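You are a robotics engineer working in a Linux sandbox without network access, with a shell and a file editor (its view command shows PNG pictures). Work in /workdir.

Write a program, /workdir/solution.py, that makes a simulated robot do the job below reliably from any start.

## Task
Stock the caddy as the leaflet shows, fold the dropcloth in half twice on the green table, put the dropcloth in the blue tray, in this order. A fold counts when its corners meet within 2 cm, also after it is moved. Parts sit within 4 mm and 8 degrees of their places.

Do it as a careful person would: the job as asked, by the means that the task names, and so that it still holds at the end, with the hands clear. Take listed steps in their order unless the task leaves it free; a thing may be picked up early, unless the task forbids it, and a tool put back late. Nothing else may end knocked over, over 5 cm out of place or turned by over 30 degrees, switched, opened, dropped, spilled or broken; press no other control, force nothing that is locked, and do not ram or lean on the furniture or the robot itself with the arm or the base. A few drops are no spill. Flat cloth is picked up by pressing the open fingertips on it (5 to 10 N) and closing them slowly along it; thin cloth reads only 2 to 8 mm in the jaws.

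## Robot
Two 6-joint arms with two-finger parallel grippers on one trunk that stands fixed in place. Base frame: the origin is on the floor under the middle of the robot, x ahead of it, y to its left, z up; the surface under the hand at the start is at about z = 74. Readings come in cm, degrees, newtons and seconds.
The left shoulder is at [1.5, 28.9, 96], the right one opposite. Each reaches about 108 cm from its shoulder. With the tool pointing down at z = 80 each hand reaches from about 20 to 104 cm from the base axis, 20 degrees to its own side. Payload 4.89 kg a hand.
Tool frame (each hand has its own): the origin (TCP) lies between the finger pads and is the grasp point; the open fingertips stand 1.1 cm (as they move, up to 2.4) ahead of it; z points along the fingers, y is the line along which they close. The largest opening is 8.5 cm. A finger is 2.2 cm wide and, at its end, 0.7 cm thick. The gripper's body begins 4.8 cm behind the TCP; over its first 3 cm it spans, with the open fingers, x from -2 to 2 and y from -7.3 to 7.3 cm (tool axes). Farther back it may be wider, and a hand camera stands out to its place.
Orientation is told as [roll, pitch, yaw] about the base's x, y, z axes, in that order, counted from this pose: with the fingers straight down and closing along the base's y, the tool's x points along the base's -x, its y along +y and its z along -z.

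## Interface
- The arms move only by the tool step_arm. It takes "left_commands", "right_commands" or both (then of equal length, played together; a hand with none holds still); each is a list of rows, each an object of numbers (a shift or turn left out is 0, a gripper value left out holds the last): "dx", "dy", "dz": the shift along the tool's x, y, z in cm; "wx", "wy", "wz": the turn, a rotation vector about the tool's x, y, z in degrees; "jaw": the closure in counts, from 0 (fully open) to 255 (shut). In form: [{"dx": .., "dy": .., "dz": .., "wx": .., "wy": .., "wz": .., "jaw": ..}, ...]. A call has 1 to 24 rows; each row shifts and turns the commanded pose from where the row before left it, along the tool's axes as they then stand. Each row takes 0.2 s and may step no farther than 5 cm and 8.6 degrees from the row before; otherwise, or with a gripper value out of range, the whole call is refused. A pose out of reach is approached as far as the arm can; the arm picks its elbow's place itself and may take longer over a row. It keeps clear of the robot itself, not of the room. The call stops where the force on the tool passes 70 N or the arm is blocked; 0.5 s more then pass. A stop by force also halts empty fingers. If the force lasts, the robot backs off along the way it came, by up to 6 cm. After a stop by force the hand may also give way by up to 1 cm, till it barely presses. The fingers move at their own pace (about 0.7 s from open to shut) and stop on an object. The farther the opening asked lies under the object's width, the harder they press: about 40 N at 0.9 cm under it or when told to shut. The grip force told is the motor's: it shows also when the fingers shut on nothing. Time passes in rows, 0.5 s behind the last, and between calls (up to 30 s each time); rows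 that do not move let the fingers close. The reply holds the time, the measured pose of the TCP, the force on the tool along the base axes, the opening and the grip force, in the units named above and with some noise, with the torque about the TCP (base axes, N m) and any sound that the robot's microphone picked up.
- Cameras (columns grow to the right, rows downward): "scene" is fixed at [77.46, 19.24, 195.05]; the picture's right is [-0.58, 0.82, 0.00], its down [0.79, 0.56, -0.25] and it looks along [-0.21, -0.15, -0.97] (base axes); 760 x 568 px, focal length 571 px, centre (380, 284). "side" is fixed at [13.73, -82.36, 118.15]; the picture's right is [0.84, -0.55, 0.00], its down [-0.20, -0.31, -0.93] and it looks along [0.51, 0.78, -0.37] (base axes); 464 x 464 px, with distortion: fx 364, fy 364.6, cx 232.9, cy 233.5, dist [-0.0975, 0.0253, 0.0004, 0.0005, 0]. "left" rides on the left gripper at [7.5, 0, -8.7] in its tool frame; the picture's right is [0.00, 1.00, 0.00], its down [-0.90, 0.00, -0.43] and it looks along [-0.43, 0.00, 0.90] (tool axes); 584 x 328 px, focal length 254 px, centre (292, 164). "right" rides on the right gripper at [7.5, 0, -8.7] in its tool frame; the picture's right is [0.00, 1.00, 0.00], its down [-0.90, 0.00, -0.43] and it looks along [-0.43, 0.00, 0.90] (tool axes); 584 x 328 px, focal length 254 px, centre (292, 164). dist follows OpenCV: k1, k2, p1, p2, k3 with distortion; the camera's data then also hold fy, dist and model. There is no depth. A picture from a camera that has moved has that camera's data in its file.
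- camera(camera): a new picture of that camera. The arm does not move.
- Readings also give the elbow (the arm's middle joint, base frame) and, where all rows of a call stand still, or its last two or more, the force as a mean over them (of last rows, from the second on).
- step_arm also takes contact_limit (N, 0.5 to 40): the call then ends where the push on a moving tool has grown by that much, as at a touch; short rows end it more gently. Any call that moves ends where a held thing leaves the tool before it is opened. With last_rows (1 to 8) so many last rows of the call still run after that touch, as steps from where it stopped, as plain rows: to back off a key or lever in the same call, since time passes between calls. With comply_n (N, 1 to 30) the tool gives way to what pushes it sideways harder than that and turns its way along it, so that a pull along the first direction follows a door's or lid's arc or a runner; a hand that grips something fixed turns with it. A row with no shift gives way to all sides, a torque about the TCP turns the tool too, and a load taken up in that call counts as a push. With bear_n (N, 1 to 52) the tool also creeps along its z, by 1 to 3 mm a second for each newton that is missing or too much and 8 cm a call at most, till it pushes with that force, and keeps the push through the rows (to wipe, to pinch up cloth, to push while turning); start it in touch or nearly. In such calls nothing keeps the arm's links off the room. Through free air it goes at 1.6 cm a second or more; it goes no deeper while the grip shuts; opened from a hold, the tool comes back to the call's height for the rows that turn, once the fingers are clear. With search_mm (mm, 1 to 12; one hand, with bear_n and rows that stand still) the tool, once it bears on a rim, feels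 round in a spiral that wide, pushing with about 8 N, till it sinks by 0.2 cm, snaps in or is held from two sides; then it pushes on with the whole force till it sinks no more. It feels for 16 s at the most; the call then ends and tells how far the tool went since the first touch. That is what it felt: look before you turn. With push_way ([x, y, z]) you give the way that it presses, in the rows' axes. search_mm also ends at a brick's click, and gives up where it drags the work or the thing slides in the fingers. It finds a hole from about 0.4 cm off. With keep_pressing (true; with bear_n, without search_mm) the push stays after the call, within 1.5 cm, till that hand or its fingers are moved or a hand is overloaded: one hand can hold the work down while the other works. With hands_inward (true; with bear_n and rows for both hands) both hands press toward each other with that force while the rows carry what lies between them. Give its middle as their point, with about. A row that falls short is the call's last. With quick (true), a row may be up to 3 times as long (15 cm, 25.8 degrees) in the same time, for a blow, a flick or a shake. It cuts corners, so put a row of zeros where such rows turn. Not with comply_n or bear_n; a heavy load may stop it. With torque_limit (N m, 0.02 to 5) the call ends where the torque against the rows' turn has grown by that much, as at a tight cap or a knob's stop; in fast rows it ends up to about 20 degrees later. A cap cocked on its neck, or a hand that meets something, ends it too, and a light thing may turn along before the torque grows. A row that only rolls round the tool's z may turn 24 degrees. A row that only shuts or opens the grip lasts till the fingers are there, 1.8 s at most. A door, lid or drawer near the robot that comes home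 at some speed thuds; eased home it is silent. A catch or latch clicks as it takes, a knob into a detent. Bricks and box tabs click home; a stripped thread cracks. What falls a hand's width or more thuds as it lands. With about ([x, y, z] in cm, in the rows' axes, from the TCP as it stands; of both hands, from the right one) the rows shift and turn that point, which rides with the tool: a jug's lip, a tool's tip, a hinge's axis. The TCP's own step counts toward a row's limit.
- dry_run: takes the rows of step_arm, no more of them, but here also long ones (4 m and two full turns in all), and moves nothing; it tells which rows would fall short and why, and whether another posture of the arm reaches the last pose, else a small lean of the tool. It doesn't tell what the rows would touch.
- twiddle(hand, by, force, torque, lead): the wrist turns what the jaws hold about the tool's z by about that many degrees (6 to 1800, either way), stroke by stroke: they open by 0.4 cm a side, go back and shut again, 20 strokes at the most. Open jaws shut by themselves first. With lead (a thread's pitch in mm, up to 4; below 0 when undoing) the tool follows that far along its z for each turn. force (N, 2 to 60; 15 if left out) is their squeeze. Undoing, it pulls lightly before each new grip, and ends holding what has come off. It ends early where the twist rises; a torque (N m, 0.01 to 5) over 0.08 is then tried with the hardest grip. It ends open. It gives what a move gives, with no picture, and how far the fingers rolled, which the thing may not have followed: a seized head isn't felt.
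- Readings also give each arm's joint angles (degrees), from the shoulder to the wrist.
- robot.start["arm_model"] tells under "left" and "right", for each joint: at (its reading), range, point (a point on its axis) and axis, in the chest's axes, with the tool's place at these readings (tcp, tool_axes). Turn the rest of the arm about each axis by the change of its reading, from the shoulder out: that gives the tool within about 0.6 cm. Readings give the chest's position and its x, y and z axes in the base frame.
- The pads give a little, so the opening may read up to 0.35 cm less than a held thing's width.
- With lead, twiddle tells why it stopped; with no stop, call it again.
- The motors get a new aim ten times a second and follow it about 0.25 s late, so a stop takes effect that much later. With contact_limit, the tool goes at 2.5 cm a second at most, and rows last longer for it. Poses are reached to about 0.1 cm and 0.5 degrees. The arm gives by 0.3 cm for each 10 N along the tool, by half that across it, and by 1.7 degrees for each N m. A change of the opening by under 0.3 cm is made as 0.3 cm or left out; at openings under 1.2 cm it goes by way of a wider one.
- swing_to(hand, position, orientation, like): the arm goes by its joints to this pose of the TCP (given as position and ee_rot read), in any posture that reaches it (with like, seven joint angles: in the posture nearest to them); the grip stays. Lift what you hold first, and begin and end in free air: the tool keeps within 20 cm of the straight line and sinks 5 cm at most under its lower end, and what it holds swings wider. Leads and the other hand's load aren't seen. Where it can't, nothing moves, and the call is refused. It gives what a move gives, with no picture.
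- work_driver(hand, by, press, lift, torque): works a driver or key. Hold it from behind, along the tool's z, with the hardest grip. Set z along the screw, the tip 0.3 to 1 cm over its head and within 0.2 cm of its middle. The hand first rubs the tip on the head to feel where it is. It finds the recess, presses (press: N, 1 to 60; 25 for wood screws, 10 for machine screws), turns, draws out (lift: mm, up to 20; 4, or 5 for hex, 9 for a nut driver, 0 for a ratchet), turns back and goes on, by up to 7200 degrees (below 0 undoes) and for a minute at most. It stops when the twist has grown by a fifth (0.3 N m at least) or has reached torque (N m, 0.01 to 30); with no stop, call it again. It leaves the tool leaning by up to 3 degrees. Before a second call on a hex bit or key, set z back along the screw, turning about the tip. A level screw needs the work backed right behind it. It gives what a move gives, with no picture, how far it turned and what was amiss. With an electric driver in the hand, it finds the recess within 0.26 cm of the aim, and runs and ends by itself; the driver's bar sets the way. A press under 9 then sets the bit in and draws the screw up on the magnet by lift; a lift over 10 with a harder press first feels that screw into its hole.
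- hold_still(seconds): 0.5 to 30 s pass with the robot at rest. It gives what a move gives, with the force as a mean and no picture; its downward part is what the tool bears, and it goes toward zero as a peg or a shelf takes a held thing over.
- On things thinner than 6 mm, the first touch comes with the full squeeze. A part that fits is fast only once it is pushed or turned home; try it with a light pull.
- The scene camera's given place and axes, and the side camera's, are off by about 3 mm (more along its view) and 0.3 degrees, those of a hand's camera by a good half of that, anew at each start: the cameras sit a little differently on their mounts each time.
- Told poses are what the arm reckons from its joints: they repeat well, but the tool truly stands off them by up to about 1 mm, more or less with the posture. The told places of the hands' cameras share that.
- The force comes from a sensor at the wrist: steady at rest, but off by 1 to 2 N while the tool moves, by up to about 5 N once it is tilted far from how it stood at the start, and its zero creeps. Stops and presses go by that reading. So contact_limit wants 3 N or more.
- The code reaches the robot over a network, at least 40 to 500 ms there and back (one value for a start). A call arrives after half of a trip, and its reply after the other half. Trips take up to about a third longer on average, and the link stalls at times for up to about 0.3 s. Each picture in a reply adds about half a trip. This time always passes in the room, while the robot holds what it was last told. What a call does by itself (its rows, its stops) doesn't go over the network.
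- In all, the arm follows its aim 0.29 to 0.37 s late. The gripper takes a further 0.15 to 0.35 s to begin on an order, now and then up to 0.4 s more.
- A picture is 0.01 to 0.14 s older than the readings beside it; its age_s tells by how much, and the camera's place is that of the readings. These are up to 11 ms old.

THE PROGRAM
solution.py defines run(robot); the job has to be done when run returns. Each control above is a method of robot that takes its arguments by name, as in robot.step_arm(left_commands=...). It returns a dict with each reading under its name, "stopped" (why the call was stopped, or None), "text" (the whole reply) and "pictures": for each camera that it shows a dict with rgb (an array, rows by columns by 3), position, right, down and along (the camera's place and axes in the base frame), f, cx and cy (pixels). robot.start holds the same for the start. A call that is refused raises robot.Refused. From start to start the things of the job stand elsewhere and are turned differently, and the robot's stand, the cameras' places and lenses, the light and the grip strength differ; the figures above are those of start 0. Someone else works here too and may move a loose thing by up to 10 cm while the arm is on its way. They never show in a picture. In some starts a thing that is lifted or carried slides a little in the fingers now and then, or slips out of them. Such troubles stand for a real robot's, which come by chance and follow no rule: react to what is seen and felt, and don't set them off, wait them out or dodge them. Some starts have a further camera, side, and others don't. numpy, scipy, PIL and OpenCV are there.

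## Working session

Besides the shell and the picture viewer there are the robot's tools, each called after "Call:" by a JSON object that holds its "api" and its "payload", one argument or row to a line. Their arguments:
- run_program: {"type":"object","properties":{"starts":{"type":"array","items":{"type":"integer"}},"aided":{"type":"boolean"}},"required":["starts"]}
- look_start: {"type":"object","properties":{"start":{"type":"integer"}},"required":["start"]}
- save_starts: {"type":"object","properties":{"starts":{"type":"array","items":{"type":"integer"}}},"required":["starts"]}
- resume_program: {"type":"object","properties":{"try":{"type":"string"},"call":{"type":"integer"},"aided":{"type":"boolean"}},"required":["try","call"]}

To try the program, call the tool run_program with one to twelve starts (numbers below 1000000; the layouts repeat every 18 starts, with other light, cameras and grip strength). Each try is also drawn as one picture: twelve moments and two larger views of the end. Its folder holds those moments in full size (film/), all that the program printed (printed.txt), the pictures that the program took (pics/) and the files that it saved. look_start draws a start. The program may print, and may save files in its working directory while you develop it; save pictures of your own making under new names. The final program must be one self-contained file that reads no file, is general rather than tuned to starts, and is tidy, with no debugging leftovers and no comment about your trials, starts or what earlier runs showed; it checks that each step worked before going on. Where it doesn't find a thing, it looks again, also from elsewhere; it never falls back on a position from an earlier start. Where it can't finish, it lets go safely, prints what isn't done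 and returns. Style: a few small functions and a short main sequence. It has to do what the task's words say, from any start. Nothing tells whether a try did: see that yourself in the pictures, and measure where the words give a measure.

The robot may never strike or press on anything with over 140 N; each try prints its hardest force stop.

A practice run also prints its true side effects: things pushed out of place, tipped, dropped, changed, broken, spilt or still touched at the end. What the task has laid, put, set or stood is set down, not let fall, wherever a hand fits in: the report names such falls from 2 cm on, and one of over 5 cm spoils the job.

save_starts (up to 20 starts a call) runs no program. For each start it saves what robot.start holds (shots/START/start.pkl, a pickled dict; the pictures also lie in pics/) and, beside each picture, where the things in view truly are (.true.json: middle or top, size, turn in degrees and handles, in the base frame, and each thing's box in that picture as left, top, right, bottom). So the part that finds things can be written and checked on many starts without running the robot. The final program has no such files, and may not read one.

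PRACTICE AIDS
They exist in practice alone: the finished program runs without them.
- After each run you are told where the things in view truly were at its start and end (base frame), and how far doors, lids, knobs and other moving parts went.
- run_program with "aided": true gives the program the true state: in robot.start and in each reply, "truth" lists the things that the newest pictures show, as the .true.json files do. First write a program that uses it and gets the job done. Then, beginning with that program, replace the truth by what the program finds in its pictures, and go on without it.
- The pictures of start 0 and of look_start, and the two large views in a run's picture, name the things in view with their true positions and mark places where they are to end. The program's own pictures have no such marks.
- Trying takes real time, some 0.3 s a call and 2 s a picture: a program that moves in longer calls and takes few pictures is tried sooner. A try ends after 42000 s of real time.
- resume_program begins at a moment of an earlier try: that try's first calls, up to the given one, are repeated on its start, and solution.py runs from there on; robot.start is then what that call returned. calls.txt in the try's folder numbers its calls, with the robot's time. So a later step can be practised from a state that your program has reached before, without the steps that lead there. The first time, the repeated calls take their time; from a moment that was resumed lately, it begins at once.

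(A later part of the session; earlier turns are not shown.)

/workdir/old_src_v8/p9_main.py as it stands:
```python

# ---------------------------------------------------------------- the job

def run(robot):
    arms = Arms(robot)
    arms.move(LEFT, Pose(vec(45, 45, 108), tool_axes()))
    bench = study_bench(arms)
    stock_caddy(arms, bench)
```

View /workdir/v/a.png

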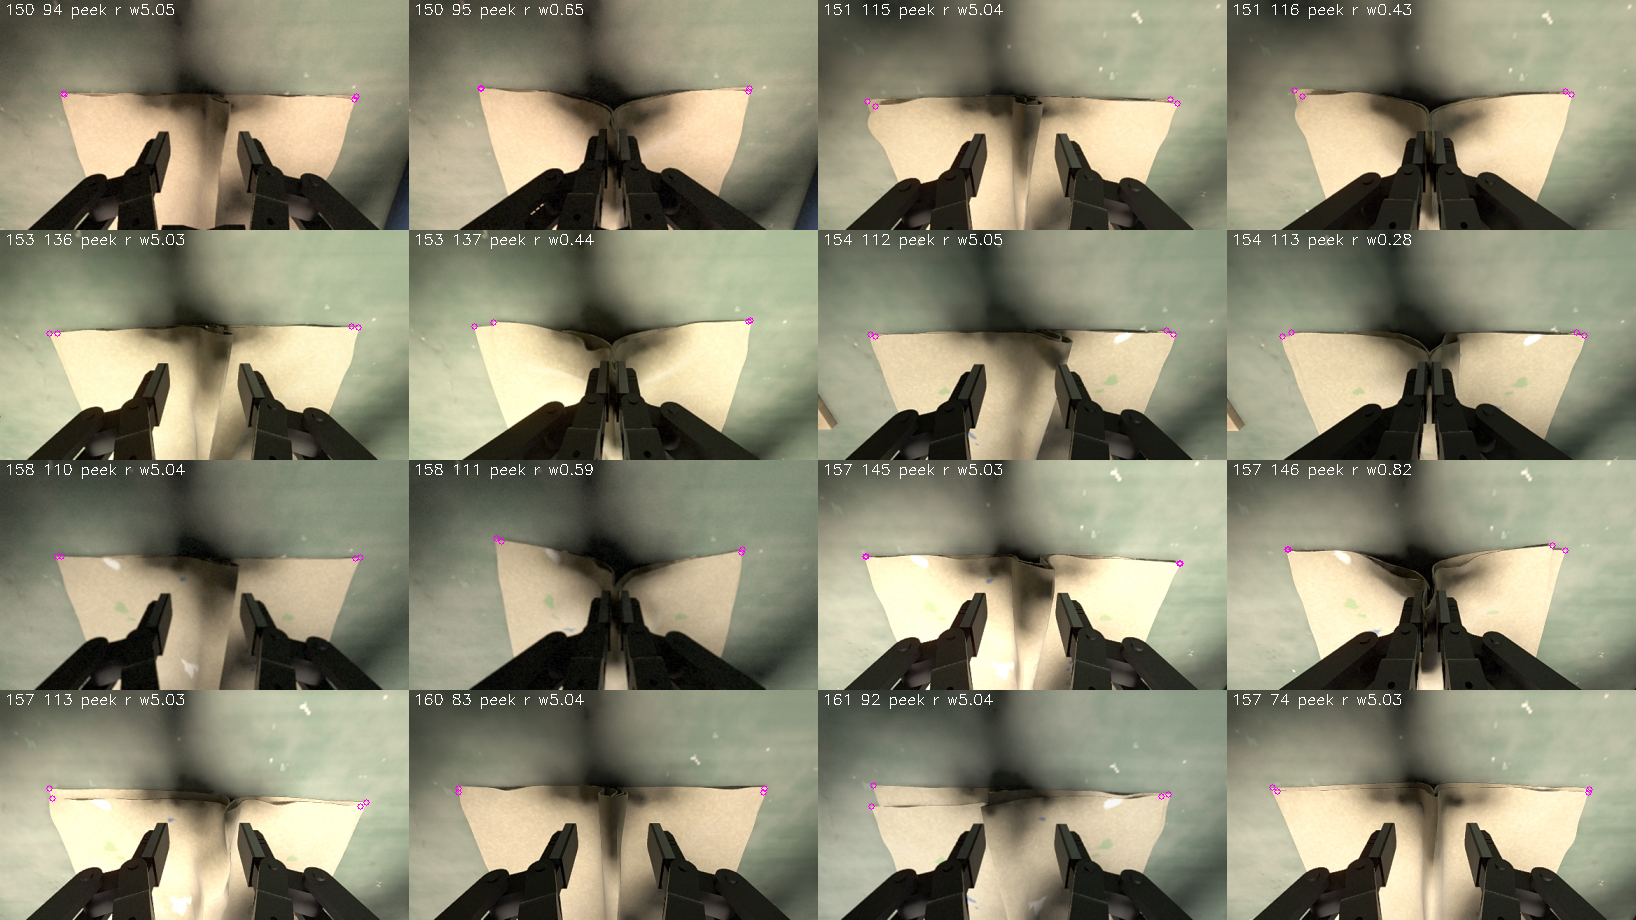

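```bash
cd /workdir && wc -l src/*.py && cat build.py
```

```text
  287 src/p1_core.py
  151 src/p2_vision.py
  188 src/p3_parts.py
  387 src/p4_stock.py
  150 src/p5_sheet.py
  558 src/p6_cloth.py
   26 src/p9_main.py
 1747 total
import sys,glob,re
src=''.join(open(f).read() for f in sorted(glob.glob('/workdir/src/p*.py')))
if 'final' in sys.argv: src=re.sub(r'^ *note\(.*\n','',src,flags=re.M)
else:
    src+=open('/workdir/dev.py').read()
    for f in sys.argv[1:]: src+='\n'+open(f).read()
open('/workdir/solution.py','w').write(src); compile(src,'s','exec'); print(src.count('\n'),'lines')
```

```bash
cd /workdir && cat src/p1_core.py src/p9_main.py
```

```text
"""Stock the paint caddy, fold the dropcloth twice and lay it in the blue tray.

Lengths are in cm, angles in degrees and forces in N. Places are in the base frame.
"""
from collections import namedtuple
from contextlib import suppress
from itertools import islice, product

import cv2
import numpy as np
from scipy.spatial.transform import Rotation

HANDS = LEFT, RIGHT = "left", "right"
SIDE, OTHER = {LEFT: 1, RIGHT: -1}, {LEFT: RIGHT, RIGHT: LEFT}
SHOULDER = {LEFT: np.array([6.0, 42.0]), RIGHT: np.array([6.0, -42.0])}
TABLE = 74.0
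CAMERA_MOUNT = np.array([7.5, 0.0, -8.8])


class Setback(Exception):
    """A step did not work out; it may be tried again."""


class Unfinished(Exception):
    """A step of the job could not be done."""


def insist(step, *arguments):
    """The result of a step that is given up to three tries."""
    for _ in range(3):
        try:
            return step(*arguments)
        except Setback as setback:
            trouble = str(setback)
            note("INSIST", step.__name__, trouble)
    raise Unfinished(trouble)


# ---------------------------------------------------------------- geometry

Pose = namedtuple("Pose", "place axes")
Solid = namedtuple("Solid", "xy yaw half radius bottom top lean", defaults=[0])


def vec(*values):
    return np.hstack(values).astype(float)


def norm(vectors):
    return np.linalg.norm(vectors, axis=-1)


def unit(vectors):
    return vectors / np.maximum(norm(vectors), 1e-9)[..., None]


def wrap(angle, period=360):
    return (angle + period / 2) % period - period / 2


def heading(direction):
    return np.degrees(np.arctan2(direction[1], direction[0]))


def toward(angle):
    return vec(np.cos(np.radians(angle)), np.sin(np.radians(angle)))


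def turn(rotation_vector):
    return Rotation.from_rotvec(rotation_vector, degrees=True).as_matrix()


def spin(yaw):
    return turn([0, 0, yaw])


def tool_axes(yaw=0, pitch=0, roll=0):
    """Axes of a tool that points down at zero angles."""
    return spin(yaw) @ turn([0, pitch, 0]) @ turn([roll, 0, 0]) @ np.diag([-1.0, 1.0, -1.0])


def turn_between(axes, other):
    return Rotation.from_matrix(axes.T @ other).as_rotvec(degrees=True)


def compose(outer, inner):
    return Pose(outer.place + outer.axes @ inner.place, outer.axes @ inner.axes)


def relative(origin, pose):
    return Pose(origin.axes.T @ (pose.place - origin.place), origin.axes.T @ pose.axes)


def shifted(pose, shift):
    return Pose(pose.place + shift, pose.axes)


def at_height(pose, z):
    return Pose(vec(pose.place[:2], z), pose.axes)


def between(start, end, share):
    return Pose(start.place + (end.place - start.place) * share,
                start.axes @ turn(turn_between(start.axes, end.axes) * share))


def spread_out(pose, points):
    """Points given in a pose's own frame, in the base frame."""
    return pose.place + points @ pose.axes.T


def placed(points, xy, yaw, z=0.0):
    return points @ spin(yaw).T + vec(xy, z)


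def gap(points, solids):
    """Distance from each point to the nearest upright rounded box, negative inside one."""
    nearest = np.full(points.shape[:-1], 99.0)
    for solid in solids:
        offset = points[..., :2] - solid.xy - (points[..., 2:] - solid.bottom) * (solid.lean, 0)
        beyond = np.abs(offset @ spin(solid.yaw)[:2, :2]) - solid.half
        side = norm(np.maximum(beyond, 0)) + np.minimum(beyond.max(-1), 0) - solid.radius
        height = np.maximum(points[..., 2] - solid.top, solid.bottom - points[..., 2])
        nearest = np.minimum(nearest, np.maximum(side, height))
    return nearest


def ring(radius, z, x=0.0, y=0.0, count=48):
    """A level circle as edge pieces, each a point and its neighbour along the edge."""
    angle = np.linspace(0, 2 * np.pi, count, endpoint=False)[:, None] + [0, 0.01]
    return np.stack([x + radius * np.cos(angle), y + radius * np.sin(angle), z + 0 * angle], -1)


def line(start, end, spacing=0.4):
    """A straight edge as edge pieces."""
    start, end = vec(*start), vec(*end)
    count = max(2, round(norm(end - start) / spacing))
    share = np.linspace(0, 1, count + 2)[1:-1, None] + [0, 0.001]
    return start + share[..., None] * (end - start)


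def frame(half_x, half_y, z, x=0.0, y=0.0):
    """A level rectangle as edge pieces."""
    corners = [(x + i * half_x, y + j * half_y, z) for i, j in ((1, 1), (-1, 1), (-1, -1), (1, -1))]
    return np.concatenate([line(corners[k - 1], corners[k]) for k in range(4)])


# ---------------------------------------------------------------- the gripper's shape

def fingertip(width):
    """How far the fingertips stand ahead of the TCP at this opening."""
    return float(np.interp(width, [0, 1.8, 3.1, 4.5, 5.8, 7.2, 8.5], [2.47, 2.47, 2.38, 2.24, 1.97, 1.6, 1.13]))


def finger_sections(width):
    """Corners of cross-sections through both fingers, in the tool frame."""
    tip, inner, knuckle = fingertip(width), width / 2, 6.3 + 0.14 * width
    sections = [(tip, 1.1, inner, inner + 0.75), (tip - 0.7, 1.1, inner, inner + 1.35),
                (tip - 2.2, 1.1, inner, inner + 1.35), (tip - 3.8, 1.1, inner, inner + 1.35),
                (tip - 4.7, 1.9, inner, inner + 3.1), (-4.8, 1.9, 0.7, (inner + 3.1 + knuckle) / 2),
                (-6.7, 1.9, 0, knuckle), (-9.6, 1.9, 0, knuckle)]
    return np.array([[[(x, side * y, z) for x in (-half, half) for y in (near, far)]
                      for z, half, near, far in sections] for side in (-1, 1)])


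def hand_points(width):
    """Points on the outside of the gripper, its camera and the wrist, in the tool frame."""
    corners = finger_sections(width).reshape(-1, 4, 3)
    fingers = [(corners[:, i] + corners[:, j]) / 2 for i in range(4) for j in range(i, 4)]
    wrist = [ring(4.3, z, count=12)[:, 0] for z in (-8, -12, -16, -20, -25, -30)]
    camera = list(product((-5.3, 6, 8, 10), (-2.2, 0, 2.2), (-8, -12)))
    return np.concatenate(fingers + wrist + [camera])


def forearm_room(hand, tool, solids):
    """How far the forearm's end keeps from the solids; it comes down low when the tool leans outward."""
    wrist = tool.place - 24.2 * tool.axes[:, 2]
    out = wrist[:2] - SHOULDER[hand]
    across = vec(toward(heading(out) + SIDE[hand] * np.degrees(np.arcsin(min(1, 13.4 / norm(out)))) + 90), 0)
    joint = wrist - 10 * unit(np.cross(tool.axes[:, 2], across))
    return gap(joint + across * SIDE[hand] * vec(-4, 1, 6, 11, 16)[:, None], solids).min() - 8


# ---------------------------------------------------------------- moving

def row_between(start, end):
    step = vec(relative(start, end).place, turn_between(start.axes, end.axes))
    return dict(zip(("dx", "dy", "dz", "wx", "wy", "wz"), step.tolist()))


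def jaw_counts(width):
    return int(np.clip(round((8.52 - width) / 0.0334), 0, 255))


class Arms:
    """Both arms, with the poses they were last told and their latest readings."""

    def __init__(self, robot):
        self.robot, self.reading = robot, robot.start
        self.aim = {hand: self.pose(hand) for hand in (LEFT, RIGHT)}
        self.camera_error = {hand: np.zeros(6) for hand in (LEFT, RIGHT)}

    def pose(self, hand):
        return Pose(vec(*self.reading[hand + "_position"]), tool_axes(*self.reading[hand + "_ee_rot"][::-1]))

    def width(self, hand):
        return self.reading[hand + "_grip_width"]

    def squeeze(self, hand):
        return self.reading[hand + "_grip_force"]

    def force(self, hand):
        return vec(*self.reading[hand + "_ft_force"])

    def look(self, hand):
        data = self.robot.camera(camera=hand)["pictures"][hand]
        return Picture(data, self.pose(hand), self.width(hand)).correct(self.camera_error[hand])

    def reaches(self, ways):
        """Whether the hands can pass through their lists of poses."""
        rows = {hand + "_commands": [row_between(*pair) for pair in zip([self.aim[hand]] + way, way)]
                for hand, way in ways.items()}
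        try:
            return "short" not in self.robot.dry_run(**rows)["text"]
        except self.robot.Refused:
            return False

    def send(self, rows, **options):
        try:
            self.reading = self.robot.step_arm(**{hand + "_commands": rows[hand] for hand in rows}, **options)
        except self.robot.Refused as refusal:
            raise Setback(str(refusal)) from refusal
        note(self.reading, rows, options)

    def follow(self, ways, step=4.5, width=None, **options):
        """Move the hands together through their lists of poses; tells whether they got to the end."""
        if not self.reaches(ways):
            raise Setback("a pose is out of reach")
        tracks = {hand: [self.aim[hand]] for hand in ways}
        for leg, stride in enumerate(np.broadcast_to(step, len(next(iter(ways.values()))))):
            ends = {hand: (tracks[hand][-1], way[leg]) for hand, way in ways.items()}
            count = 1 + int(max(max(norm(b.place - a.place) / stride, norm(turn_between(a.axes, b.axes)) / 8)
                                for a, b in ends.values()))
            for hand in ways:
                tracks[hand] += [between(*ends[hand], (k + 1) / count) for k in range(count)]
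        for first in range(1, len(next(iter(tracks.values()))), 24):
            pieces = {hand: [self.aim[hand]] + track[first:first + 24] for hand, track in tracks.items()}
            jaw = {} if width is None else {"jaw": jaw_counts(width)}
            self.send({hand: [row_between(*pair) | jaw for pair in zip(piece, piece[1:])]
                       for hand, piece in pieces.items()}, **options)
            if not all([self.arrived(hand, piece[-1]) for hand, piece in pieces.items()]):
                return False
        return True

    def arrived(self, hand, aim):
        """Bring the hand's aim up to date after a call, and tell whether the hand got there."""
        pose = self.pose(hand)
        miss = max(norm(pose.place - aim.place), norm(turn_between(pose.axes, aim.axes)) / 4)
        failed = bool(self.reading["stopped"]) or miss > 1.2
        self.aim[hand] = pose if failed or (miss > 0.2 and norm(self.force(hand)) < 2.5) else aim
        return not failed

    def go(self, ways, **options):
        """Like follow, for moves that nothing should stop."""
        if not self.follow(ways, **options):
            raise Setback(self.reading["stopped"] or "a move fell short")

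    def move(self, hand, *poses, **options):
        self.go({hand: list(poses)}, **options)

    def feel(self, hand, *poses, limit=6, step=0.45):
        """Move slowly and stop at a touch; tells whether the way was free."""
        return self.follow({hand: list(poses)}, step=step, contact_limit=limit)

    def grip(self, hands, width):
        self.send({hand: [{"jaw": jaw_counts(width)}] for hand in hands})

    def view(self, hand, eye, yaw=0, pitch=15, width=None):
        """A picture from eye, or from as near to it as the arm reaches."""
        for lean, back in ((0, 0), (12, 0), (24, 2), (24, 8), (36, 14)):
            axes = tool_axes(yaw, pitch - lean)
            pose = Pose(vec(*eye) - (back, 0, 0) - axes @ CAMERA_MOUNT, axes)
            if self.reaches({hand: [pose]}):
                self.move(hand, pose, width=width)
                break
        return self.look(hand)



# ---------------------------------------------------------------- the job

def clear_hand(arms, hand):
    """Set down whatever a hand still holds, and lift the hand clear."""
    if arms.width(hand) > 0.08 and arms.squeeze(hand) > 2:
        arms.feel(hand, at_height(arms.aim[hand], TABLE + 3), limit=4)
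        arms.grip([hand], arms.width(hand) + 1.5)
    rise(arms, hand)


def run(robot):
    arms = Arms(robot)
    to_do = ["stocking the caddy", "folding the dropcloth and putting it in the tray"]
    try:
        bench = insist(study_bench, arms)
        stock_caddy(arms, bench)
        to_do.pop(0)
        stow_cloth(arms, bench)
        print("The job is done.")
    except Unfinished as trouble:
        print(f"Not done: {'; '.join(to_do)} ({trouble}).")
    for hand in HANDS:
        with suppress(Setback):
            clear_hand(arms, hand)
```

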